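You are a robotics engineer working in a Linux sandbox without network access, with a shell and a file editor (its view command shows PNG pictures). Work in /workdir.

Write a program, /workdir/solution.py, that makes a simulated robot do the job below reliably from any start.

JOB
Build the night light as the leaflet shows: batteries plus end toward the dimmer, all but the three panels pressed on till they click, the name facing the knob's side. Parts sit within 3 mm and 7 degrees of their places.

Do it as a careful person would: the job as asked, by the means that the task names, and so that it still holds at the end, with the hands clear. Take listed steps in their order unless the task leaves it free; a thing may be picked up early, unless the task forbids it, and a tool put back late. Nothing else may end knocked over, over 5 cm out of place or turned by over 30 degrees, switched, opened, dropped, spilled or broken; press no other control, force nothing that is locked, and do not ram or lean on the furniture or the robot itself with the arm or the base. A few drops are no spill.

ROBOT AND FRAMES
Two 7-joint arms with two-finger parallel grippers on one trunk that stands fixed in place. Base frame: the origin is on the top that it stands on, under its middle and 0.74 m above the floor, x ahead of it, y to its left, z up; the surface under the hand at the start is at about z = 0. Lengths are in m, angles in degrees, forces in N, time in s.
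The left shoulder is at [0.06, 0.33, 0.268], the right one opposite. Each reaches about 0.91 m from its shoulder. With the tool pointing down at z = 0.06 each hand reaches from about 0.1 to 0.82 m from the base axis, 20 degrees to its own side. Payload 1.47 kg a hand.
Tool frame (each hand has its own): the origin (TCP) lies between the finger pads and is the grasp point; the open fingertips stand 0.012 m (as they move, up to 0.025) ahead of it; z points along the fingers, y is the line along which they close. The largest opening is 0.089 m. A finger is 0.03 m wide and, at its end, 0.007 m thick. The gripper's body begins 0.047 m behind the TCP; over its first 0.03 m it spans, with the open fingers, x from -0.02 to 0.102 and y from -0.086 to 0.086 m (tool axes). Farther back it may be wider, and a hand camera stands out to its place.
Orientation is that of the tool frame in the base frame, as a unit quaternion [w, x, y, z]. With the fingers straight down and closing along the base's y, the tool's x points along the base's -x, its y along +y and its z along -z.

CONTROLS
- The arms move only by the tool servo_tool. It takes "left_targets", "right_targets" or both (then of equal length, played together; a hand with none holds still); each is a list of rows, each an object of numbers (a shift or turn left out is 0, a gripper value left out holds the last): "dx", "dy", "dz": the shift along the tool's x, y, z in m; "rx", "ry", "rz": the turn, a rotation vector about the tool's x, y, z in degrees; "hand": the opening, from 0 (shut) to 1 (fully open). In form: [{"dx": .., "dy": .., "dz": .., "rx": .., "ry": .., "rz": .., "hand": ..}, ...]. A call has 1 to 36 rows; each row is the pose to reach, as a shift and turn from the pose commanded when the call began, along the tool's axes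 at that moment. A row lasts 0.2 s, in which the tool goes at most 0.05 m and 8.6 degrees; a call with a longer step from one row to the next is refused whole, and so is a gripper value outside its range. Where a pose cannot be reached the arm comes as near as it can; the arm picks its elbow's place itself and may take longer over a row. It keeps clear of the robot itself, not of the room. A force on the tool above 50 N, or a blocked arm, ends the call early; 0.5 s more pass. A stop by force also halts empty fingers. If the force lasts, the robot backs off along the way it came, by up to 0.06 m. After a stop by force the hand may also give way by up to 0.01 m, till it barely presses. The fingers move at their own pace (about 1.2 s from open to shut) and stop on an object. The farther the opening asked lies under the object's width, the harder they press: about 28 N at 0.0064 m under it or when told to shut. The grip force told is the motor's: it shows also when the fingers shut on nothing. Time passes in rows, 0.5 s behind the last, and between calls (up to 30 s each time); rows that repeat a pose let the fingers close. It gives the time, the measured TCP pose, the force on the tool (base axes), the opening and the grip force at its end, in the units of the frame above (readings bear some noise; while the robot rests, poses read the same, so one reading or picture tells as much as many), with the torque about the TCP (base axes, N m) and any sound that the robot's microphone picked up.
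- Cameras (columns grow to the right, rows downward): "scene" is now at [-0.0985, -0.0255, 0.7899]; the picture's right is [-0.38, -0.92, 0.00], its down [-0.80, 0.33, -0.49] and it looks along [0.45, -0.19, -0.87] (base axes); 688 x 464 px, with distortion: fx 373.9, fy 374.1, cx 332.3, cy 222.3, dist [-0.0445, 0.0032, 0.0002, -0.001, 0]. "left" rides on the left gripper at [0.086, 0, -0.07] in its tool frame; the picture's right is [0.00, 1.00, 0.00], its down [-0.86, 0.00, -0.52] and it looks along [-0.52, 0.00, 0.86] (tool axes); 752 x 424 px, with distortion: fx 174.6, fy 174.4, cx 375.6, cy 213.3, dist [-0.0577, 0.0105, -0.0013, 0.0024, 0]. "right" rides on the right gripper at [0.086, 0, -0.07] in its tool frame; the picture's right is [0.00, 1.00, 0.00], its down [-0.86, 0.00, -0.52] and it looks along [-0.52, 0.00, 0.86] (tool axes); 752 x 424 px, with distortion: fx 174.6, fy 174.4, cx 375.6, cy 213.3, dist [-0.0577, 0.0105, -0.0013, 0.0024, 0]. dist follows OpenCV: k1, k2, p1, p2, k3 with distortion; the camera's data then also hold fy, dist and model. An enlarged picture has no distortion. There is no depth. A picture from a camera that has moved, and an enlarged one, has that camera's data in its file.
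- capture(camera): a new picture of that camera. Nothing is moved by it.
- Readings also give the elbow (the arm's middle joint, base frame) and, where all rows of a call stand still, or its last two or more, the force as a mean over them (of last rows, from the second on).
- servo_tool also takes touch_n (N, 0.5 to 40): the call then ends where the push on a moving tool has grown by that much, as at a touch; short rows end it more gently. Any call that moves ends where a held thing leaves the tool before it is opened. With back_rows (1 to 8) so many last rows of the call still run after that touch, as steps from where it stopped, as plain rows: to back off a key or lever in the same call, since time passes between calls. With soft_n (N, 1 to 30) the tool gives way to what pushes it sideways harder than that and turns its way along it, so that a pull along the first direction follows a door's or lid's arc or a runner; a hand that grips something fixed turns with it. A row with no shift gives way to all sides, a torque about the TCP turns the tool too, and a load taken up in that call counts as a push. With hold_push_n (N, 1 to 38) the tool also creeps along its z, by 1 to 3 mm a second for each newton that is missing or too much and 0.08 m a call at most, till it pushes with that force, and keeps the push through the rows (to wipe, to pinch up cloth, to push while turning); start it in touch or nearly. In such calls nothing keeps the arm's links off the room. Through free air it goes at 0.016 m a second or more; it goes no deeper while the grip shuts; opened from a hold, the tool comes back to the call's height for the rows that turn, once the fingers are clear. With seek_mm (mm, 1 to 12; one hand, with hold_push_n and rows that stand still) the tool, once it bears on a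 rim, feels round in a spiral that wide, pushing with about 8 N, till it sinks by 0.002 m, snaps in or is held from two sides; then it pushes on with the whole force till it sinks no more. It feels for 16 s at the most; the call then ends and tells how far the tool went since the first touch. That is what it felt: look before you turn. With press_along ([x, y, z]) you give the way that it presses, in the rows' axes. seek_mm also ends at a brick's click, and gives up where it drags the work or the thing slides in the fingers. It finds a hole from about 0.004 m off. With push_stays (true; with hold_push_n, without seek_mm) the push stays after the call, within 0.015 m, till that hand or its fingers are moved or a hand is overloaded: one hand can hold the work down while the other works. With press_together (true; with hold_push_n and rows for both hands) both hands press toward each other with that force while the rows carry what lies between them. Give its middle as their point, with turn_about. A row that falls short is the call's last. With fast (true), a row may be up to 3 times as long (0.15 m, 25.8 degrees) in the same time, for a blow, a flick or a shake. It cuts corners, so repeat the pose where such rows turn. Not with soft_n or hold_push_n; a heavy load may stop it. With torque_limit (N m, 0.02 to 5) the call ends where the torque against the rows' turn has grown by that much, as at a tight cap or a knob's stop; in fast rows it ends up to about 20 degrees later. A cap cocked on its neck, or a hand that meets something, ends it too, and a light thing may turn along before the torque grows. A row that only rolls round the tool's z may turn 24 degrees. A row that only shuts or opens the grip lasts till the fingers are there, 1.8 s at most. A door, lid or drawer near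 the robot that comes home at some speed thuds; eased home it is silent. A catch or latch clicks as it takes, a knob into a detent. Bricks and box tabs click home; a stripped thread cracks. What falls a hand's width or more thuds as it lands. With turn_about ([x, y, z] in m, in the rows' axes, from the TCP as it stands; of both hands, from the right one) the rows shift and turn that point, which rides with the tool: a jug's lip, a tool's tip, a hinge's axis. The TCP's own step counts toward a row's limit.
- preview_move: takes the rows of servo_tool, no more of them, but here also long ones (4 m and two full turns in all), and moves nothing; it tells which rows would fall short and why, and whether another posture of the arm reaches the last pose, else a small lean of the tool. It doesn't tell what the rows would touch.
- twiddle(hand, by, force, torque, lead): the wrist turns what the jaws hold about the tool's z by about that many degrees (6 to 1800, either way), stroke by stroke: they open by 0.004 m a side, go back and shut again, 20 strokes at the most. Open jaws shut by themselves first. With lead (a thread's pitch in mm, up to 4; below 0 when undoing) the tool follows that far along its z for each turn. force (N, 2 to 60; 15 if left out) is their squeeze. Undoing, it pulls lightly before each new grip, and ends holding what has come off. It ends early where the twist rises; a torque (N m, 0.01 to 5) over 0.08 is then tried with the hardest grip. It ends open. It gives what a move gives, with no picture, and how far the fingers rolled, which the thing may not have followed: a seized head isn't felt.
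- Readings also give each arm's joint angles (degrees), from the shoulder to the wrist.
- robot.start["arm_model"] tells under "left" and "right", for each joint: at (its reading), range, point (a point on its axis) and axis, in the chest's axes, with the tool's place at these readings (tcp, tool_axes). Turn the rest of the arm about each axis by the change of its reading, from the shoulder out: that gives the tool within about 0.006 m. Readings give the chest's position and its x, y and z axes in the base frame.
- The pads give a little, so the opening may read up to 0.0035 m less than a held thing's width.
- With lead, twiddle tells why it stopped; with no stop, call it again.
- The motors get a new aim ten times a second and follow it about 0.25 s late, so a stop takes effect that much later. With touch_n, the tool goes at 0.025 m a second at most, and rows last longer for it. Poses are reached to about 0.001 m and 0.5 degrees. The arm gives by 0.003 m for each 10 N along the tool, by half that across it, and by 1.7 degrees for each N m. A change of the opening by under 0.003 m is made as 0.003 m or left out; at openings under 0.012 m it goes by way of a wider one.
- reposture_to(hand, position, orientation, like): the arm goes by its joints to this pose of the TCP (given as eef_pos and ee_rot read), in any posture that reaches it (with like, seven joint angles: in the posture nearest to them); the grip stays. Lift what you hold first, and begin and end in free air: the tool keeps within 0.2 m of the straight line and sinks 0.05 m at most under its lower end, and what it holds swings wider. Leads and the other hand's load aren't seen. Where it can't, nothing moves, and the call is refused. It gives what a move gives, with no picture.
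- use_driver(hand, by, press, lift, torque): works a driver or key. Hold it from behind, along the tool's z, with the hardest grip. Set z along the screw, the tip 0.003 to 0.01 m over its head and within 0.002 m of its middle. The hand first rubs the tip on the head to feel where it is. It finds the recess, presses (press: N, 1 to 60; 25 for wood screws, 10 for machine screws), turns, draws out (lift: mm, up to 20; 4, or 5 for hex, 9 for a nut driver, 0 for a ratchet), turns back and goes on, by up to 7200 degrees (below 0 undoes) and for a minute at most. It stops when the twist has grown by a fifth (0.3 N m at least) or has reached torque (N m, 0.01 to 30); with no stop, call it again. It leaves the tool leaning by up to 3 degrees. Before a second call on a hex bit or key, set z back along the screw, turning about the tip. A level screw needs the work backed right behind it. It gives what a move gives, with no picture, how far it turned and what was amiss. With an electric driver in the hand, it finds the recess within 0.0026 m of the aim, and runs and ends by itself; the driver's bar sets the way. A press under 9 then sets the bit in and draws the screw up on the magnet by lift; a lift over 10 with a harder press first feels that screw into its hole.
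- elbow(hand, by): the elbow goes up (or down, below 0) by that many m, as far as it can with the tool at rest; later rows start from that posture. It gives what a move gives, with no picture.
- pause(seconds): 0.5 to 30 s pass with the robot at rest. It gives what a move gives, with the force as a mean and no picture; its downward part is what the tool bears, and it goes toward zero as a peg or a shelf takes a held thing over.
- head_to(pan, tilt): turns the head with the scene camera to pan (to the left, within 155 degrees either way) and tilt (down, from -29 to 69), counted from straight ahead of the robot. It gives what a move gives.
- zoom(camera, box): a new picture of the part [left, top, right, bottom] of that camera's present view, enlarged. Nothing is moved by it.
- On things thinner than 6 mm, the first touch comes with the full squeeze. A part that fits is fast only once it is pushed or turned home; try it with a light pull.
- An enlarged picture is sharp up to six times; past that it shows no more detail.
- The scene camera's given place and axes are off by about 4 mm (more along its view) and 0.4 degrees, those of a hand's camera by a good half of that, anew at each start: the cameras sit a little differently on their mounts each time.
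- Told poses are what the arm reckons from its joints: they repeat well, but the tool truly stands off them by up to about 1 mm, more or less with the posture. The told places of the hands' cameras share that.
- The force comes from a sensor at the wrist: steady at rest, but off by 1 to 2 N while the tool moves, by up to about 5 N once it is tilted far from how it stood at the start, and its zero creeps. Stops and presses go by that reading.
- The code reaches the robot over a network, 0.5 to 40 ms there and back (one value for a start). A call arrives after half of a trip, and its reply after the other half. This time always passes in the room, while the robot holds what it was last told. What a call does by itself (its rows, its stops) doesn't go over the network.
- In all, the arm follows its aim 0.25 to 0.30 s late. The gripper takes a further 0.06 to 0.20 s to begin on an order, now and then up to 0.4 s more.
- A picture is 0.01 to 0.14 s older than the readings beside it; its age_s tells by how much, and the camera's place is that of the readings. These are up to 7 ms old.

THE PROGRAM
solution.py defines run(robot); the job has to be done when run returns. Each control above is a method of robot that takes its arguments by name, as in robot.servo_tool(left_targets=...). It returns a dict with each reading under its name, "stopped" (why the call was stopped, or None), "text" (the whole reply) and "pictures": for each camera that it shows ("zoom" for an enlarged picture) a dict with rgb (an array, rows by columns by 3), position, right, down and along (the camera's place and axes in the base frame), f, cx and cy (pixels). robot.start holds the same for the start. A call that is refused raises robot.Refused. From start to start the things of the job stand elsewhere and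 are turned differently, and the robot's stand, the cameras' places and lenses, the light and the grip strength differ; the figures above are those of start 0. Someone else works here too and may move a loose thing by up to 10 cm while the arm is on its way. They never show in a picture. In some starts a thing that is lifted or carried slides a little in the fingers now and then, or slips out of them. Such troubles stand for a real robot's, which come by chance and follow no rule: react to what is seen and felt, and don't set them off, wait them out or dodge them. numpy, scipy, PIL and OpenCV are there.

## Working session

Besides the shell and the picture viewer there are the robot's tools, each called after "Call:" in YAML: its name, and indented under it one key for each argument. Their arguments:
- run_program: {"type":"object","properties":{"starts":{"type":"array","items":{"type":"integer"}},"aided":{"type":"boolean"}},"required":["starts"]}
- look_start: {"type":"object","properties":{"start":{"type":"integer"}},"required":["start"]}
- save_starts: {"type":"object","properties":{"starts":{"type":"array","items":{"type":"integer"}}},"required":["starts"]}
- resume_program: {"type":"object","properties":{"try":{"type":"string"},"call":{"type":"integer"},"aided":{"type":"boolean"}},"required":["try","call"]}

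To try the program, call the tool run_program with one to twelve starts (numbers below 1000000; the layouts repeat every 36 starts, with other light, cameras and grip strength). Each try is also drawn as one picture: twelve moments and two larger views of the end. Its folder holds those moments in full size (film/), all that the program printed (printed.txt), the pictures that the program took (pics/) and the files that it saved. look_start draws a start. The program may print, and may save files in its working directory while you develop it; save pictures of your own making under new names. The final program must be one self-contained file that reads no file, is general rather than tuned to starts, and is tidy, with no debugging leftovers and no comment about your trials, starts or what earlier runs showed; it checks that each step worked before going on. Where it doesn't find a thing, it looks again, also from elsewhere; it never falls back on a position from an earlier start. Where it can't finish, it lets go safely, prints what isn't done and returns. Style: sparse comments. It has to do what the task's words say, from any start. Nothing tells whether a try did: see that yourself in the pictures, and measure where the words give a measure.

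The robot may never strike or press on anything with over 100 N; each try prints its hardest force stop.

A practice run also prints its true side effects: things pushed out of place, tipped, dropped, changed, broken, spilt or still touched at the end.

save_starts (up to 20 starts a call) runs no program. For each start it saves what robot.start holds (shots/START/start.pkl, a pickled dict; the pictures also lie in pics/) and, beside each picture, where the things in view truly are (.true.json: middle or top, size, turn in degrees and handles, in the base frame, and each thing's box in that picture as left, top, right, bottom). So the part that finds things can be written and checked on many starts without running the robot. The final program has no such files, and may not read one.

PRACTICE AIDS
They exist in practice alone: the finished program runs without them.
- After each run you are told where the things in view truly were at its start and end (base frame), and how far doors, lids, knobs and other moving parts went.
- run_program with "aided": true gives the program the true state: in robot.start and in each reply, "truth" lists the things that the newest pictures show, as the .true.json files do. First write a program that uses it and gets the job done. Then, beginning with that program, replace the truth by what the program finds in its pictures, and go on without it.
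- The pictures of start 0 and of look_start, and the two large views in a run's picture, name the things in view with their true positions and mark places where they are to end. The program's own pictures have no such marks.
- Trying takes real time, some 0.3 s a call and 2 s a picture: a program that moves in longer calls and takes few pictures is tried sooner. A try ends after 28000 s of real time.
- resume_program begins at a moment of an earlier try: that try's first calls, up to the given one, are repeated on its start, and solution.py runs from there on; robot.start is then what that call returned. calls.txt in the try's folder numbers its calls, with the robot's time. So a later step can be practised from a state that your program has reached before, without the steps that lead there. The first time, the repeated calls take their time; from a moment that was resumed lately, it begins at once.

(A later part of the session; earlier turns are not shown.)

View /workdir/pics/s300b.png

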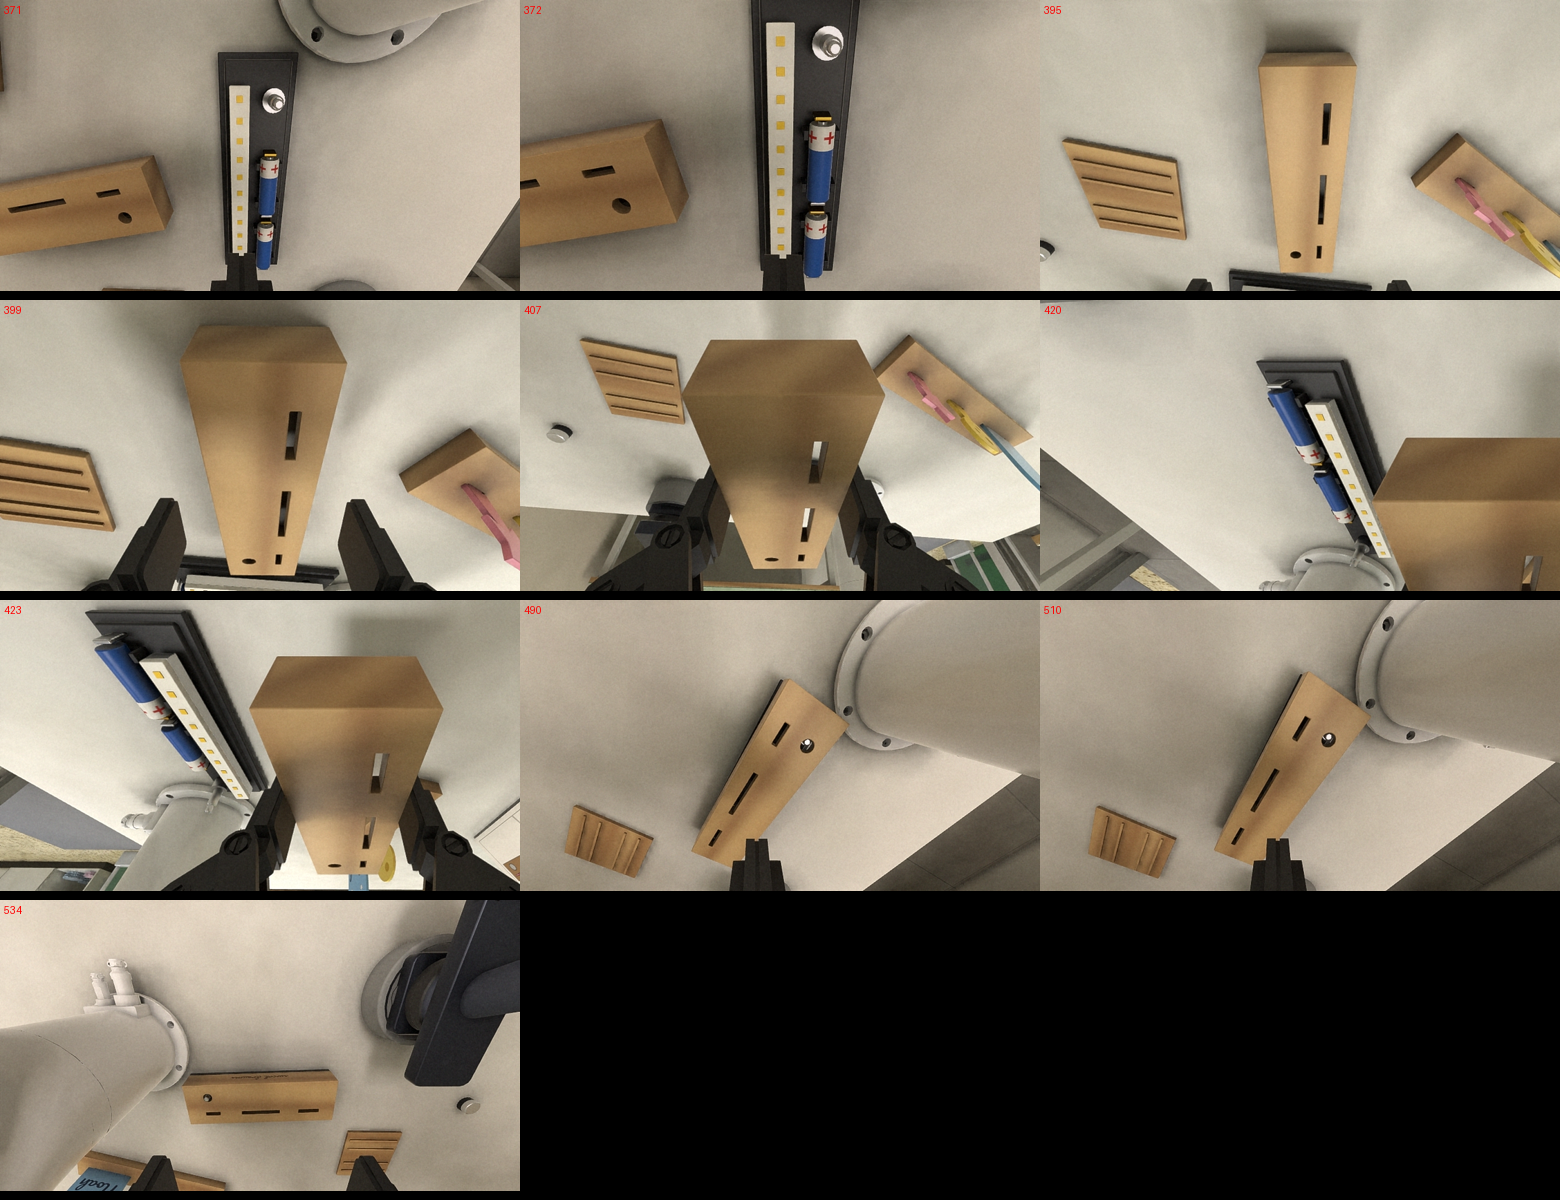

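```bash
cd /workdir && for r in runs/039_start12 runs/038_start12 runs/034_start120 runs/030_start12; do echo "== $r"; awk '/plan cover/{f=1} /plan knob/{f=0} f' $r/log.txt | cut -c1-150 | head -50; done
```

```text
== runs/039_start12
[219/30] plan cover right 3.1 [-35.52   0.    38.61] 15
[228/31]    recognise cover 7 ['1.74/z0/t0']
[228/31]   spot cover [ 301.3 -143.8    0. ] -168.8 err [1.8 0.5 0. ] 0.2 tilt 0
[232/32]    measure cover 0.94 684 [-0.13 -0.53 -1.17 -0.44 -0.29 -0.01]
[232/32]    measure cover 0.94 684 [-0.    0.   -1.17 -0.44 -0.29 -0.  ]
[232/32]   near cover [ 301.4 -143.3    0. ] -168.8 err [ 1.7 -0.   0. ] 0.2 tilt 0
[236/32]    grip 0.058
[240/33]    load cover 0.94/134 [-0.33 -0.36 -0.67 -0.07 -0.59 -0.36]
[240/33]   load cover [ 301.1 -144.3  136.1] -168.6 err [ 0.8  0.  -0.9] 0.4 tilt 0
[255/34]    recognise base 4 ['1.45/z0/t0']
[255/34]   spot base [ 122.8 -171.7    0. ] -88.2 err [ 1.7 -0.2] -0.2 tilt 0
[255/34]    measure base 0.78 254 [-0.22  0.36 -0.08 -0.09 -0.19  0.06]
[258/35]    load cover 0.90/132 [ 0.48  0.36 -3.13  0.06  4.77  0.41]
[258/35]   load cover [ 253.3 -166.9   61.6] -87.6 err [ 1.3 -0.8 -1.5] 0.4 tilt 5
[258/35]    measure base 0.8 226 [-0.73  0.27  0.09  0.01  0.14 -0.29]
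[258/35]   close base [ 123.4 -170.7    0. ] -88.4 err [0.8 0.4] -0.4 tilt 0
[260/35]      down [ 0.4 -0.3 54. ] [-0.3  0.5  0. ] 3
[261/35]      down [-0.6 -0.2 51.4] [-0.5  0.2  0.2] 3
[262/35]      down [ 0.6 -0.1 49.4] [-0.6  0.4  0.4] 3
[263/35]      down [-0.5 -0.7 47.2] [0.  0.3 0.3] 3
[264/35]      down [ 0.2 -0.4 44.5] [-0.4  0.3  0.3] 3
[265/35]      down [ 0.4 -0.5 42.1] [-0.5  0.4  0.5] 3
[266/35]      down [-0.6 -0.5 40.2] [-0.4  0.5  0.3] 3
[267/35]      down [ 0.1 -0.6 38.5] [-0.3  0.1  0.4] 3
[268/35]      down [ 0.2  0.4 36. ] [-0.3  0.4  0.2] 3
[269/35]      down [ 0.7  0.  34.1] [-0.3  0.6  0.3] 3
[270/35]      down [-0.4 -0.2 31.6] [-0.2  0.3  0.2] 3
[271/35]      down [ 0.1 -0.4 29.4] [-0.2  0.4  0.3] 3
[272/35]      down [ 0.1 -0.4 26.9] [-0.2  0.2  0.1] 3
[273/35]      down [ 0.  -0.4 24.7] [-0.4  0.2  0.2] 3
[274/35]      down [-0.3 -0.2 22.5] [-0.4  0.4  0.1] 3
[275/35]      down [-0.1 -0.3 20.3] [-0.4  0.5  0.2] 3
[276/35]      down [-0.1 -0.4 17.9] [-0.4  0.4  0.2] 3
[277/35]      down [ 0.1 -0.2 16.1] [-0.2  0.5  0.3] 3
[278/35]      down [ 0.2 -0.4 13.9] [-0.4  0.3  0.1] 3
[279/35]      down [ 0.  -0.3 11.5] [-0.5  0.3  0.2] 3
[280/35]      down [-0.3 -0.3  8.9] [-0.4  0.4  0.1] 3
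[281/35]      down [ 0.1 -0.2  8.1] [-2.4  0.5  1.6] 3
[282/35]      down [ 0.  -0.3  5.5] [-1.4  0.4  0.5] 3
[283/35]      down [ 0.  -0.3  3. ] [-0.3  0.5  0.2] 3
[284/35]      down [-0.3 -0.1  0.5] [-0.8  0.6  0.2] 3
[285/35]      down [-0.2 -0.1  0.1] [-1.8  1.6  4.3] 3
[286/35]      down [-0.2 -0.1  0. ] [-2.1  2.5 10.4] 3
[286/35]    rests at 0.0 10.4
[297/36]    recognise cover 5 ['1.78/z8/t0']
[297/36]   spot cover [ 123.7 -168.8    8. ] -88.8 err [-0.2 -0.3 -1. ] 0.2 tilt 0
[300/36]      down [ 0.  -0.2  4.2] [0.5 0.1 0.2] 3
[301/36]      down [-0.1 -0.3  2.1] [0.2 0.3 0.1] 3
[302/36]      down [ 0.9 -0.3  1.1] [-1.  -0.1  2.9] 3
[303/36]      down [ 0.9 -0.3  1.1] [-1.2  0.6  8.3] 3
== runs/038_start12
[395/54] plan cover right 2.6 [-35.52   0.    38.61] 15
[403/55]    recognise cover 7 ['1.74/z0/t0']
[403/55]   spot cover [ 301.4 -143.7    0. ] -168.7 err [ 1.7  0.4 -0. ] 0.3 tilt 0
[407/56]    measure cover 0.5 361 [ 0.01 -0.07 -1.23 -0.13 -0.16 -0.01]
[407/56] PRINT Trouble: the cover is not seen well from near.
[409/56] plan cover right 3.1 [-35.52   0.    38.61] 15
[412/57]    recognise cover 5 []
[413/58]    recognise cover 9 ['1.80/z0/t0']
[413/58]   spot cover [ 369.6 -166.3    0. ] -169.1 err [ 1.4 -0.   0. ] -0.1 tilt 0
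[413/58] PRINT Trouble: the cover lies differently.
[414/58] plan cover right 3.1 [-35.52   0.    38.61] 15
[417/59]    recognise cover 9 ['1.74/z0/t0']
[417/59]   spot cover [ 368.7 -166.4    0. ] -169.1 err [ 2.3 -0.   0. ] -0.1 tilt 0
[421/60]    measure cover 0.95 693 [-0.09  0.03 -1.08 -0.1  -0.15 -0.04]
[421/60]    measure cover 0.95 693 [ 0.    0.   -1.08 -0.1  -0.15 -0.  ]
[421/60]   near cover [ 368.8 -166.4    0. ] -169.1 err [ 2.2 -0.   0. ] -0.1 tilt 0
[425/60]    grip 0.058
[429/61]    load cover 0.80/91 [-1.05  0.2  -0.13 -0.05 -1.03  0.36]
[429/61]   load cover [ 368.7 -166.5  135.6] -168.9 err [ 1.   0.3 -0.4] 0.1 tilt 0
[430/61]    glide 11 27 0 [ 0.25 -0.11  0.19] None
[432/61]    glide 9 36 1 [ 0.12 -0.14  0.17] None
[436/62]    recognise base 4 ['1.57/z0/t0']
[436/62]   spot base [ 123.2 -172.4    0. ] -88.4 err [ 1.4 -0.8] -0.4 tilt 0
[436/62]    measure base 0.86 278 [-0.15  0.2  -0.11 -0.09 -0.08  0.02]
[439/63]    load cover 0.88/130 [ 0.44 -0.01 -0.68  0.2   0.85 -0.09]
[439/63]   load cover [ 253.1 -169.3   63.1] -88.4 err [ 1.6  0.1 -0.9] 0.6 tilt 1
[439/63]    measure base 0.78 218 [-0.31  0.47 -0.02 -0.05 -0.03  0.01]
[439/63]   close base [ 123.8 -171.9    0. ] -88.4 err [ 0.9 -0.2] -0.4 tilt 0
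[441/63]      down [ 0.1 -0.2 53.1] [-0.2 -0.2  0.2] 3
[442/63]      down [-0.1 -0.6 51.5] [-0.  -0.1  0.1] 3
[443/63]      down [ 0.1 -0.4 49.5] [-0.  -0.2  0.1] 3
[444/63]      down [-0.  -0.3 47.1] [0.2 0.1 0.2] 3
[445/63]      down [ 0.   0.9 44.4] [ 0.1 -0.   0.1] 3
[446/63]      down [ 0.3 -0.5 42.9] [0.1 0.2 0.2] 3
[447/63]      down [ 0.3 -0.3 40.2] [-0.1  0.1  0.2] 3
[448/63]      down [-0.2  0.1 37.7] [ 0.1  0.1 -0.2] 3
[449/63]      down [ 0.3  0.4 35.7] [0.  0.1 0.2] 3
[450/63]      down [ 0.5 -0.3 33.4] [0.1 0.3 0.3] 3
[451/63]      down [-0.2 -0.3 31.2] [0.1 0.1 0.2] 3
[452/63]      down [-0.4 -0.  29.2] [0.2 0.4 0.2] 3
[453/63]      down [-0.1 -0.2 27. ] [0.  0.3 0.1] 3
[454/63]      down [-0.1  0.6 24.7] [-0.3 -0.3 -0.1] 3
[455/63]      down [ 0.   0.2 23. ] [0.  0.  0.2] 3
[456/63]      down [ 0.2 -0.1 20.5] [-0.  -0.1  0.2] 3
[457/63]      down [ 0.2 -0.  17.8] [0.  0.1 0.3] 3
[458/63]      down [-0.7 -0.  15.7] [ 0.6 -0.2  0.8] 3
[459/63]      down [ 0.   0.1 14. ] [-0.3  0.  -0.2] 3
[460/63]      down [ 0.1 -0.  11.9] [-0.6  0.2  0.3] 3
[461/63]      down [ 0.5 -0.   9.4] [-0.2 -0.1  0.4] 3
[462/63]      down [-0.5  0.1  7.9] [-0.  -0.1  0.2] 3
== runs/034_start120
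[190/30] plan cover right 3.0 [-35.52   0.    38.61] 15
[200/31]    recognise cover 9 ['0.94/343/z0/t0']
[200/31]   spot cover [ 302.4 -142.8    0. ] -168.7 err [ 0.5 -0.3  0. ] 0.3 tilt 0
[204/32]    measure cover 0.51 370 [ 0.03 -0.05 -1.29 -0.13 -0.   -0.  ]
[204/32] PRINT Trouble: the cover is not seen well from near.
[206/32] plan cover right 3.3 [-35.52   0.    38.61] 15
[209/33]    recognise cover 1 []
[210/34]    recognise cover 9 ['0.93/331/z0/t0']
[210/34]   spot cover [ 295.3 -204.4    0. ] -167.8 err [1.8 0.1 0. ] 0.2 tilt 0
[210/34] PRINT Trouble: the cover lies differently.
[211/34] plan cover right 1.3 [-65.52   0.    38.61] 15
[214/35]    recognise cover 9 ['0.95/344/z0/t0']
[214/35]   spot cover [ 295.5 -204.     0. ] -167.7 err [ 1.5 -0.3  0. ] 0.3 tilt 0
[218/36]    measure cover 0.96 663 [ 0.16  0.26 -1.05 -0.01 -0.11 -0.03]
[218/36]    measure cover 0.96 664 [-0.    0.   -1.05 -0.01 -0.11  0.  ]
[218/36]   near cover [ 295.4 -204.3    0. ] -167.8 err [ 1.6 -0.1  0. ] 0.2 tilt 0
[222/36]    grip 0.058
[226/37]    load cover 0.63/65 [-0.03 -0.01 -0.03  0.03 -1.01  0.13]
[226/37]   load cover [ 294.6 -204.7  136.2] -167.7 err [ 1.  -0.6 -0.8] 0.3 tilt 0
[231/38]    recognise base 4 ['0.88/264/z0/t0']
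[231/38]   spot base [ 124.  -170.3    0. ] -88.3 err [ 0.3 -0.1] -0.3 tilt 0
[231/38]    measure base 0.87 263 [ 0.03 -0.07  0.04  0.01  0.09 -0.03]
[234/39]    load cover 0.99/148 [-0.14  0.01 -0.49  0.02  1.05 -0.13]
[234/39]   load cover [ 228.4 -167.4   63.7] -88.5 err [ 0.7  0.4 -1.3] 0.5 tilt 1
[234/39]    measure base 0.78 195 [ 0.45 -0.38  0.07 -0.01 -0.01  0.04]
[234/39]   close base [ 123.5 -170.8    0. ] -88.3 err [ 0.8 -0.5] -0.3 tilt 0
[236/39]      down [ 0.1 -0.1 54.5] [ 0.1 -0.1 -0.1] 3
[237/39]      down [-0.1 -0.  51.3] [ 0.   0.2 -0.2] 3
[238/39]      down [-0.3 -0.3 49.9] [ 0.2 -0.1 -0.3] 3
[239/39]      down [-0.3  0.1 47.1] [ 0.   0.3 -0.1] 3
[240/39]      down [-0.6 -1.1 45. ] [-0.2  0.  -0.2] 3
[241/39]      down [-0.3 -0.5 42.7] [ 0.1  0.1 -0.4] 3
[242/39]      down [ 0.  -0.4 40.8] [-0.2  0.1 -0.1] 3
[243/39]      down [ 0.2 -0.5 38.3] [ 0.1 -0.  -0.3] 3
[244/39]      down [-0.7 -0.6 36. ] [-0.4  0.1 -0.5] 3
[245/39]      down [-0.1 -0.1 34.2] [ 0.   0.  -0.1] 3
[246/39]      down [ 0.1  0.2 32.7] [-0.1 -0.2 -0.5] 3
[247/39]      down [-1.  -0.9 29.9] [-0.3  0.  -0.2] 3
[248/39]      down [-0.5  0.3 27.8] [-0.1 -0.1 -0.1] 3
[249/39]      down [-0.5 -0.9 25.5] [-0.1  0.2 -0.1] 3
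[250/39]      down [-0.   0.5 23.8] [-0.1  0.2 -0.2] 3
[251/39]      down [-0.1 -0.6 21.3] [-0.3 -0.1 -0.2] 3
[252/39]      down [ 0.  -0.9 18.7] [-0.1  0.  -0.2] 3
[253/39]      down [-0.1  0.3 16.2] [-0.3  0.  -0.2] 3
[254/39]      down [-0.2 -0.7 14.9] [-0.  -0.1 -0.3] 3
[255/39]      down [-0.3 -0.9 11.9] [-0.1  0.2 -0.4] 3
[256/39]      down [-0.2  0.1 10.4] [-0.1  0.  -0.4] 3
[257/39]      down [-0.4  0.2  7.7] [-0.1 -0.2 -0.3] 3
[258/39]      down [-0.6 -0.8  6.1] [-0.  -0.2  0.1] 3
[259/39]      down [-0.4 -0.8  3.4] [-0.2 -0.1 -0.2] 3
== runs/030_start12
[217/30] plan cover right 2.8 [-35.52   0.    38.61] 15
[227/31]    recognise cover 9 ['0.95/345/z0/t0']
[227/31]   spot cover [ 301.5 -143.7    0. ] -168.6 err [1.6 0.4 0. ] 0.4 tilt 0
[231/32]    measure cover 0.94 687 [ 0.06 -0.29 -1.29 -0.29 -0.22 -0.08]
[231/32]    measure cover 0.94 687 [-0.    0.   -1.29 -0.29 -0.22 -0.  ]
[231/32]   near cover [ 301.4 -143.4    0. ] -168.7 err [1.7 0.1 0. ] 0.3 tilt 0
[235/32]    grip 0.058
[239/33]    load cover 0.96/136 [ 0.73 -0.32  1.53  0.28 -0.64  0.15]
[239/33]   load cover [ 300.7 -143.5  134.5] -168.8 err [ 2.  -0.9 -1.5] 0.2 tilt 0
[244/34]    recognise base 3 ['0.87/276/z0/t0']
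[244/34]   spot base [ 123.1 -172.4    0. ] -88.4 err [1.4 0.1] -0.4 tilt 0
[244/34]    measure base 0.87 276 [-0.01  0.05 -0.06 -0.15 -0.17  0.06]
[247/35]    load cover 0.91/136 [-0.09  0.26 -0.11 -0.26  0.33 -0.14]
[247/35]   load cover [ 253.7 -167.9   64.2] -88.3 err [ 2.  -0.4 -1.8] -0.3 tilt 1
[247/35]    measure base 0.8 226 [-0.9   0.45  0.13  0.06  0.15 -0.3 ]
[247/35]   close base [ 123.6 -171.5    0. ] -88.6 err [0.5 0.6] -0.6 tilt 0
[249/35]      down [-0.6  0.  54.1] [-0.3 -0.1  0.3] 3
[250/35]      down [ 0.6 -0.2 51.6] [-0.2 -0.1  0.3] 3
[251/35]      down [-0.3  0.1 49.5] [-0.  -0.2  0.3] 3
[252/35]      down [ 0.7 -0.2 47.2] [-0.1 -0.1  0.4] 3
[253/35]      down [-0.4  1.1 44.8] [-0.3 -0.1  0. ] 3
[254/35]      down [ 0.9 -0.1 43.5] [-0.2  0.   0.4] 3
[255/35]      down [-0.1  0.  40.9] [-0.1 -0.1  0.5] 3
[256/35]      down [-0.2  0.  38.5] [-0.2 -0.1  0.4] 3
[257/35]      down [ 0.7  0.7 36.2] [-0.  -0.4  0.5] 3
[258/35]      down [-0.6  0.3 33.9] [-0.2 -0.3  0.1] 3
[259/35]      down [ 0.9  0.2 31.7] [-0.2  0.   0.3] 3
[260/35]      down [ 0.1  0.1 30.1] [-0.  -0.2  0.3] 3
[261/35]      down [ 0.2  0.1 27.7] [-0.1 -0.1  0.4] 3
[262/35]      down [ 0.3  0.3 24.9] [-0.  -0.1  0.4] 3
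[263/35]      down [ 0.1  0.2 22.9] [-0.2 -0.1  0.3] 3
[264/35]      down [ 0.3  0.1 20.8] [-0.2 -0.2  0.4] 3
[265/35]      down [-0.2  0.  18.8] [-0.1 -0.1  0.2] 3
[266/35]      down [ 0.1  0.1 16.1] [-0.2 -0.4  0.3] 3
[267/35]      down [ 0.1  0.2 14.4] [-0.1 -0.4  0.1] 3
[268/35]      down [ 0.3 -0.  12.1] [-0.1 -0.2  0.2] 3
[269/35]      down [0.3 0.2 9.6] [-0.1 -0.1  0.4] 3
[270/35]      down [-0.   0.1  8.1] [-0.2  0.   0.1] 3
[271/35]      down [0.3 0.2 5.5] [-2.7  0.1  0.8] 3
[272/35]      down [0.2 0.2 3.5] [-0.8 -0.2  0.6] 3
[273/35]      down [-0.2  0.2  0.6] [-1.   0.1  0.4] 3
[274/35]      down [ 0.1  0.  -0. ] [-2.2  0.7  4.5] 3
[275/35]      down [ 0.1  0.  -0. ] [-1.5  1.   7.1] 3
[275/35]    rests at -0.0 7.1
[286/36]    recognise cover 5 ['1.00/264/z8/t0']
[286/36]   spot cover [ 123.8 -169.9    8. ] -88.5 err [-0.1 -0.2 -1. ] -0.5 tilt 0
[289/36]      down [0.3 0.7 4.3] [ 0.3 -0.1  0.1] 3
[290/36]      down [ 0.4 -1.2  2. ] [0.3 0.2 0.1] 3
[291/36]      down [0.4 0.1 1.2] [-0.1 -0.7  2. ] 3
[292/36]      down [0.4 0.1 1.1] [ 0.2 -0.7  6.6] 3
```

```bash
cd /workdir && cat src/j_finder.py
```

```text
# ---------------------------------------------------------------- keeping track of the things

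ALL_ROUND = range(0, 360, 5)
LOOSE = spread((8, 8, 8), (10, 10, 10))


def area_round(pose, reach):
    return pose[0, 3] - reach, pose[0, 3] + reach, pose[1, 3] - reach, pose[1, 3] + reach


def levelled(pose, z):
    return flat(*pose[:2, 3], z, yaw_of(pose))


def settled(name, pose):
    """The pose without a round part's spin, and put on the table, board or stand if it is nearly there."""
    if name in CELLS:
        along, middle = pose[:3, 0], apply(pose, LYING[:3, 3])
        across = unit(np.cross(UP, along))
        pose = frame(middle, np.c_[along, across, np.cross(along, across)]) @ frame(-LYING[:3, 3])
    elif name == "knob" and lean_of(pose) > 20:
        across = unit(np.cross(UP, pose[:3, 2]))
        pose = frame(pose[:3, 3], np.c_[across, np.cross(pose[:3, 2], across), pose[:3, 2]])
    for rest in itertools.chain(STANDING[name], *RESTS[name]):
        height = middle_of(name, pose)[2] - middle_of(name, rest)[2]
        if pose[2, :3] @ rest[2, :3] > np.cos(np.radians(3)) and abs(height) < 2.5 * MM:
            return levelled(pose @ inv(rest), 0) @ rest
    return pose


def turned_round(name, pose):
    middle = np.mean([point for _, point, weight in MARKS[name] if weight > 0], 0)
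    return pose @ flat(2 * middle[0], 0, 0, 180)


def colours_on(views, pose, points):
    return np.vstack([view.colours_at(apply(pose, np.array(points) * MM)) for view in views])


def shows_print(views, pose):
    """Whether the side of the name panel that these views see bears the name."""
    blue = colours_on(views, pose @ UPRIGHT, on_face(itertools.product(range(-26, 27), range(24, 56))))[:, 2]
    return len(blue) < 300 or np.percentile(blue, 8) < 0.72 * np.percentile(blue, 75)


def plus_sign(views, pose):
    """How red the reddest spots are where a battery in this pose has its plus signs."""
    points = [(x, y, 7 + z) for x in np.arange(12, 23.1, 0.5) for y, z in circle(0, 0, 7, 25, 10, 160)]
    red, green, blue = colours_on(views, pose, points).T
    redness = np.minimum(red - green, red - 2 * green + blue) / (red + green + blue + 30)
    return np.percentile(redness, 93) if len(redness) > 100 else 0.05


def knob_guesses(views, area, rests):
    """Rough poses of the knob, from dark patches that are about as wide as it."""
    for rest in rests:
        band = apply(rest, 0.004 * UP)
        spots = [(abs(width - 0.022), spot) for kind in ("black", "jet")
                 for width, _, spot in blots(views, kind, area, band[2] + MM) if 0.012 < width < 0.045]
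        spots = [spot for _, spot in sorted(spots, key=lambda option: option[0])]
        spots = [spot for i, spot in enumerate(spots) if all(gap_between(spot, known)[0] > 0.004 for known in spots[:i])]
        for spot, yaw in itertools.product(*((spots[:10], range(0, 360, 30)) if lean_of(rest) > 20 else (spots[:20], [0]))):
            yield spot @ flat(0, 0, 0, yaw) @ frame(band * (-1, -1, 0)) @ rest


def guesses(views, name, area, rests, yaws):
    """Rough poses of a thing that lies in area in one of those ways."""
    if name == "knob":
        return list(knob_guesses(views, area, rests))
    found = [option for rest in rests for option in candidates(views, name, area, rest, yaws)]
    return [pose for merit, pose in sorted(found, key=lambda option: -option[0])[:4 * len(rests[:3])] if merit > 0.25]


def right_way(views, name, pose, others):
    """Of the poses in which a long part fills the same space, the one in which its slots, lights or holes show."""
    middle, (body, *details) = BULK[name][0][0], SOLIDS[name]
    turns = [("x", 90), ("x", -90)] if name == "strip" else [("y", 180), ("z", 180)]
    alike = [pose @ middle @ frame(rotation=turn(*spin)) @ inv(middle) for spin in [("x", 0), ("x", 180), *turns]]
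    fits = [fit_pose(views, [body.moved(np.eye(4), edges=False), *details], guess, spread((3, 1, 1), (3, 0.5, 0.5)),
                     (6, 4, 2, 1.2), others) for guess in alike]
    log('   right way', [(f.count, f.total) for f in fits], level=2)
    merits = [fit.count - (0.55 if name == "cover" else 0.3) * fit.total for fit in fits]
    return alike[np.argmax(merits)] if name == "cover" or max(merits) > 0 else None


class Finder:
    """Notes in the room where things are. Those in missing have to be looked for; those in upset may lie any way."""
    GOOD = 0.68

    def __init__(self, eyes):
        self.eyes, self.body, self.room = eyes, eyes.body, eyes.room
        self.missing, self.upset, self.mistakes = set(), set(), []

    def lose(self, name):
        self.missing.add(name)
        if name not in self.room.built:
            self.upset.add(name)

    def doubt(self, name, pose, reach=0.013):
        """How often the thing was looked for there in vain."""
        return sum(thing == name and gap_between(pose, place)[0] < reach for thing, place in self.mistakes)

    def hide(self, views, names):
        for view, name in itertools.product(views, names):
            view.hide_solids(SOLIDS[name], self.room.poses[name])

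    def riders(self, name):
        return self.room.riders(name) if name == self.room.anchor else []

    def around(self, pose, without):
        """The solids and poses of the other things nearby, held or not."""
        poses = dict(self.room.poses)
        poses.update({load[0]: self.body.tool[hand] @ load[1] for hand, load in self.room.load.items() if load})
        return [(SOLIDS[name], at) for name, at in poses.items()
                if name not in without and np.linalg.norm(at[:3, 3] - pose[:3, 3]) < 0.3]

    def fit(self, views, name, guess, freedom, reaches):
        solids = PLAIN[name] if name in PLAIN and (name in self.upset or guess[2, 2] < 0.8) else SOLIDS[name]
        solids = solids + [solid.moved(inv(SEATS[name]) @ SEATS[rider], edges=rider == "strip" and rider in self.room.done)
                           for rider in self.riders(name) for solid in SOLIDS[rider]]
        others = self.around(guess, [name, *self.riders(name)])
        fit = fit_pose(views, solids, guess, freedom, reaches, others)
        if len(views) == 1 or views[0].rough or fit.score < 0.25:
            return fit
        # Views from several places disagree a little, so each is judged by itself.
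        fits = [fit_pose([view], solids, fit.pose, spread((0.4, 0.4, 0.4), (0.2, 0.2, 0.2)), (2.5, 1), others) for view in views]
        return Fit(fit.pose, sum(one.count for one in fits), sum(one.total for one in fits))

    def recognise(self, views, name, starts):
        """The pose near one of starts in which the thing best fits these views, or None."""
        rough, options = views[0].rough, []
        taken = [pose for rest, pose in self.room.poses.items() if rest != name and SOLIDS[rest] is SOLIDS[name]]
        least = self.GOOD - (0.15 if rough else 0.06) * (name in self.upset)
        # A thing's size tells how far off it is, which makes up for a camera that sits too high or too low.
        height = 4 * (BULK[name][0][1][0] > 0.04) if rough else 1.2 * (name != "knob")
        level = spread((6, 6, height + 0.05), (0.1, 0.1, 8))
        for start in starts:
            firm = name in self.room.built or stands(name, start)
            fit = self.fit(views, name, start, level if firm else LOOSE, (8, 5, 3, 1.5, 1))
            firm &= rough or len(views) == 1 or abs(fit.pose[2, 3] - start[2, 3]) < 4 * MM
            pose = levelled(fit.pose, start[2, 3]) if firm else settled(name, fit.pose)
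            if name in CELLS and plus_sign(views, pose) < plus_sign(views, turned_round(name, pose)):
                continue
            sunk = lowest(SOLIDS[name], pose) < (-0.015 if rough else -0.006)
            sunk |= name in CELLS and pose[2, 3] < MM and self.room.lies_over(pose, "board")
            doubt = rough * self.doubt(name, pose)
            if (fit.score > least and fit.count >= 12 and not sunk and doubt < 2
                    and all(gap_between(pose, place)[0] > 0.013 for place in taken)):
                options.append((fit.score * fit.count ** 0.1 + 0.05 * firm - 0.4 * doubt, pose))
        log('   recognise', name, len(starts), sorted({f'{o[0]:.2f}/z{o[1][2, 3] * 1e3:.0f}/t{lean_of(o[1]):.0f}' for o in options})[::-1][:5], level=2)
        return self.facing(views, name, best_of(options)[1]) if options else None

    def facing(self, views, name, pose):
        """The pose put the right way round. A panel has its front toward -y; only the name tells its sides apart."""
        if name in PLAIN and name in self.upset:
            pose = right_way(views, name, pose, self.around(pose, [name]))
            return None if pose is None else settled(name, pose)
        if name not in PANELS:
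            return pose
        sights = [unit(apply(inv(pose), view.eye) - 0.04 * UP)[1] for view in views]
        sight = max(sights, key=abs)
        known = name in self.room.poses and name not in self.upset
        agreement = self.room.poses[name][:3, 1] @ pose[:3, 1] if known else 0.0
        if abs(agreement) > 0.8 and (name != "name" or abs(sight) < 0.45):
            right = agreement > 0
        else:
            squarest = [view for view, side in zip(views, sights) if side == sight]
            right = (sight < 0) == (name != "name" or shows_print(squarest, pose))
        return pose if right else pose @ flat(0, 0, 0, 180)

    def find(self, views, name, area, yaws=ALL_ROUND, also=()):
        rests = STANDING[name]
        if name in self.room.built and name in self.room.poses:
            rests, yaws = [frame(SEATS[name][2, 3] * UP)], yaw_of(self.room.poses[name]) + np.arange(-40, 41, 4)
        elif name in self.upset:
            rests, yaws, also = rests + FALLEN[name], ALL_ROUND, [*also, self.room.seat(name)]
        starts = [start for start in guesses(views, name, area, rests, yaws) if lowest(SOLIDS[name], start) < 0.009
                  or any(self.room.lies_over(start, thing) for thing in ("base", "stand", "board"))]
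        if name in CELLS or name == "base" and name not in self.room.poses or name == "cover" and name not in self.room.built:
            starts += [turned_round(name, start) for start in starts]
        return self.recognise(views, name, [*starts, *also])

    def glimpse(self, views, name):
        """The place where a large part's colour shows most, the nearer to where it was the better, or None."""
        last, options = self.room.poses.get(name, flat(0.3, 0)), []
        for view in views:
            view.likeness[colour_of(name)] *= cv2.erode(view.clear, np.ones((13, 13)))
        for width, size, spot in blots(views, colour_of(name), WORK_AREA, 0.01):
            size *= 0.4 ** self.doubt(name, spot, 0.07)
            if size > 0.007 and width < 3 * BULK[name][0][1].max():
                options.append((size / (1 + (gap_between(last, spot)[0] / 0.3) ** 2), spot))
        return best_of(options)[1] if options else None

    def take_stock(self, views):
        """Notes those of the missing things that these views show."""
        self.hide(views, ["leaflet"])
        for name in [name for name in THINGS if name in self.missing]:
            if name == "knob" and name not in self.upset or name in PLAIN and name in self.upset:
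                self.hide(views, set(self.room.poses) - self.missing)
            if name in PANELS and "stand" not in self.room.poses:
                self.upset.add(name)
            if name in self.upset and name not in ROUND:
                pose = self.glimpse(views, name)
            elif name in PANELS:
                stand = self.room.poses["stand"]
                pose = self.find(views, name, area_round(stand, 0.14), [yaw_of(stand)])
            else:
                pose = self.find(views, name, WORK_AREA)
            if pose is not None:
                self.room.note(name, pose)
                self.missing.remove(name)
                report('stock', self, name)
            elif name in PANELS:
                self.upset.add(name)

    def make_out(self, views, name):
        """Notes how an upset part lies, from views of it from several sides."""
        last = self.room.poses[name]
        self.hide(views, ["leaflet"])
        if name in ROUND:
            pose = self.find(views, name, area_round(last, 0.14), also=[last])
        else:
            starts = tumbled(views, name, middle_of(name, last), self.room.random)
            level = [levelled(frame(middle_of(name, start), start[:3, :3]), 0) @ flat(0, aside * MM)
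                     for start in starts if name == "strip" and abs(start[2, 0]) < 0.15 for aside in (0, -9, 9)]
            pose = self.recognise(views, name, starts + level[:15])
        if pose is None:
            self.miss(name)
        self.room.poses[name], anchor = pose, self.room.anchor
        if anchor not in self.missing and gap_between(pose, self.room.poses[anchor])[0] < 0.13:
            beside = self.recognise(views, anchor, [self.room.poses[anchor]])
            self.room.note(anchor, self.room.poses[anchor] if beside is None else beside)
        if np.linalg.norm((middle_of(name, pose) - middle_of(name, last))[:2]) < 0.07:
            self.upset.remove(name)
        report('made', self, name)

    def miss(self, name):
        self.mistakes.append((name, self.room.poses[name]))
        self.lose(name)
        raise Trouble(f"the {name} is not where it seemed to be")

    def spot(self, hand, name):
        """Finds the thing under the hand, and returns the view. If it has moved far, notes where to and raises."""
        last = self.room.poses[name]
        if name not in self.room.built and not stands(name, last):
            view = self.eyes.zoom_on(hand, corners_of(name, last, 0.012))
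            fit = self.fit([view], name, last, LOOSE / 4, (5, 3, 1.5, 1))
            if fit.score < 0.5 and fit.total > 12:
                self.upset.add(name)
                raise Trouble(f"the {name} lies differently")
            return view
        for reach, yaws in ((0.025, yaw_of(last) + np.arange(-8, 9, 4)), (0.13, ALL_ROUND)):
            view = self.eyes.zoom_on(hand, corners_of(name, last, np.array([reach, reach, 0.005])))
            pose = self.find([view], name, area_round(last, reach), yaws, [last])
            if pose is not None:
                if name in ("strip", "knob"):
                    pose = min(twins(name, pose), key=lambda twin: gap_between(twin, last)[1])
                self.room.note(name, pose)
                report('spot', self, name)
                shift, spin = gap_between(last, pose)
                if shift > 0.025 or spin > 10 + 10 * (name == "knob"):
                    self.mistakes.append((name, last))
                    raise Trouble(f"the {name} lies differently")
                return view
        return self.miss(name)

    def measure(self, views, name, freedom, reaches=(4, 2.5, 1.5, 0.8)):
        fit = self.fit(views, name, self.room.poses[name], freedom, reaches)
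        log('   measure', name, round(fit.score, 2), fit.count, untwist(inv(self.room.poses[name]) @ fit.pose) * [1e3, 1e3, 1e3, 57.3, 57.3, 57.3])
        if fit.score < self.GOOD - 0.08 or fit.count < 12:
            if name not in self.room.built and not stands(name, self.room.poses[name]):
                self.upset.add(name)
            raise Trouble(f"the {name} is not seen well from near")
        return fit.pose

    def measure_anchor(self, view, mm, degrees):
        """The base's shadow would mislead about its height, so that is taken as known."""
        anchor = self.room.anchor
        pose = self.measure([view], anchor, spread((mm, mm, 0.15 if anchor == "base" else 0.7), (0.2, 0.2, degrees)))
        self.room.note(anchor, levelled(pose, SEATS[anchor][2, 3]))

    def measure_lying(self, views, name):
        """Notes where a loose thing lies from two views, which also tell if it lies at another height."""
        upright = stands(name, self.room.poses[name])
        if name != "knob" or not upright:
            freedom = spread((4, 4, 4), (0.3, 0.3, 3)) if upright else LOOSE / 2
            self.room.note(name, settled(name, self.measure(views, name, freedom, (6, 4, 2, 1))))
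        if stands(name, self.room.poses[name]):
            height, spin = (0.1, 0.01) if name == "knob" else (1.5, 3)
            pose = self.measure(views, name, spread((3, 3, height), (0.3, 0.3, spin)), (4, 2, 1))
            self.room.note(name, levelled(pose, self.room.poses[name][2, 3]))

    def measure_load(self, hand, view=None):
        """Finds how the part lies between the fingers, and whether it has slid."""
        (name, load), tool = self.room.load[hand], self.body.tool[hand]
        view = view or self.eyes.zoom_on(hand, corners_of(name, tool @ load, 0.01))
        pivot = tool if name in GAUGED else tool @ load @ BULK[name][0][0]
        solids = [solid.moved(inv(pivot) @ tool @ load, solid.kind != KIND["hole"]) for solid in SOLIDS[name]]
        others = self.around(tool, [name])
        # Too little shows of a panel or the knob to tell how they have slid; that is felt instead.
        along = 0.05 if name in GAUGED else 1.2
        fit = fit_pose([view], solids, pivot, spread((along, 0.25, 0.15), (0.4, along, 0.4)), (3, 1.5, 0.8), others)
        if name not in GAUGED:
            slides = [fit_pose([view], solids, raised(pivot, -drop * MM), spread((0.4, 0.25, 3), (0.3, tilt, 0.3)),
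                               (4, 2.5, 1.5, 0.8), others) for drop, tilt in ((0, 1.5), (4, 1.5), (7, 3), (11, 3))]
            slid = max(slides, key=lambda slid: slid.count * slid.score)
            # One picture hardly tells a slide from a shift, but parts slide straight down.
            sunk = pivot[2, 3] - slid.pose[2, 3] > (2.9 if name == "cover" else 1.4) * MM
            if sunk and slid.score > max(fit.score - 0.08, 0.6):
                fit = slid
        log('   load', name, f'{fit.score:.2f}/{fit.count} {untwist(inv(pivot) @ fit.pose) * [1e3, 1e3, 1e3, 57.3, 57.3, 57.3]}')
        if fit.score > 0.5 and fit.count >= 8:
            self.room.load[hand] = name, inv(tool) @ fit.pose @ inv(pivot) @ tool @ load
        report('load', self, name, hand)

    def confirm(self, hand, names):
        """Sees that those parts are in their seats."""
        self.spot(hand, self.room.anchor)
        for name in [name for name in names if name != self.room.anchor]:
            guess = raised(self.room.seat(name), 0.0 if name in PANELS else 0.6 * HANDLING[name].rests * MM)
            view = self.eyes.zoom_on(hand, corners_of(name, guess, 0.008))
            fit = self.fit([view], name, guess, spread((2, 2, 1.5), (2, 2, 2)), (4, 2.5, 1.5, 0.8))
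            shift, spin = gap_between(guess, self.facing([view], name, fit.pose) if name == "name" else fit.pose)
            log('   confirm', name, round(fit.score, 2), fit.count, round(shift * 1e3, 1), round(spin, 1))
            hidden = name in self.room.done and fit.total < 40
            if not hidden and (fit.score < 0.5 or shift > (3 if name in PANELS else 5) * MM or spin > 6):
                self.take_back(name)
                raise Trouble(f"the {name} is not in its seat")

    def take_back(self, name):
        for parts in (self.room.built, self.room.done):
            parts[:] = [part for part in parts if part != name]
        self.upset.add(name)
```

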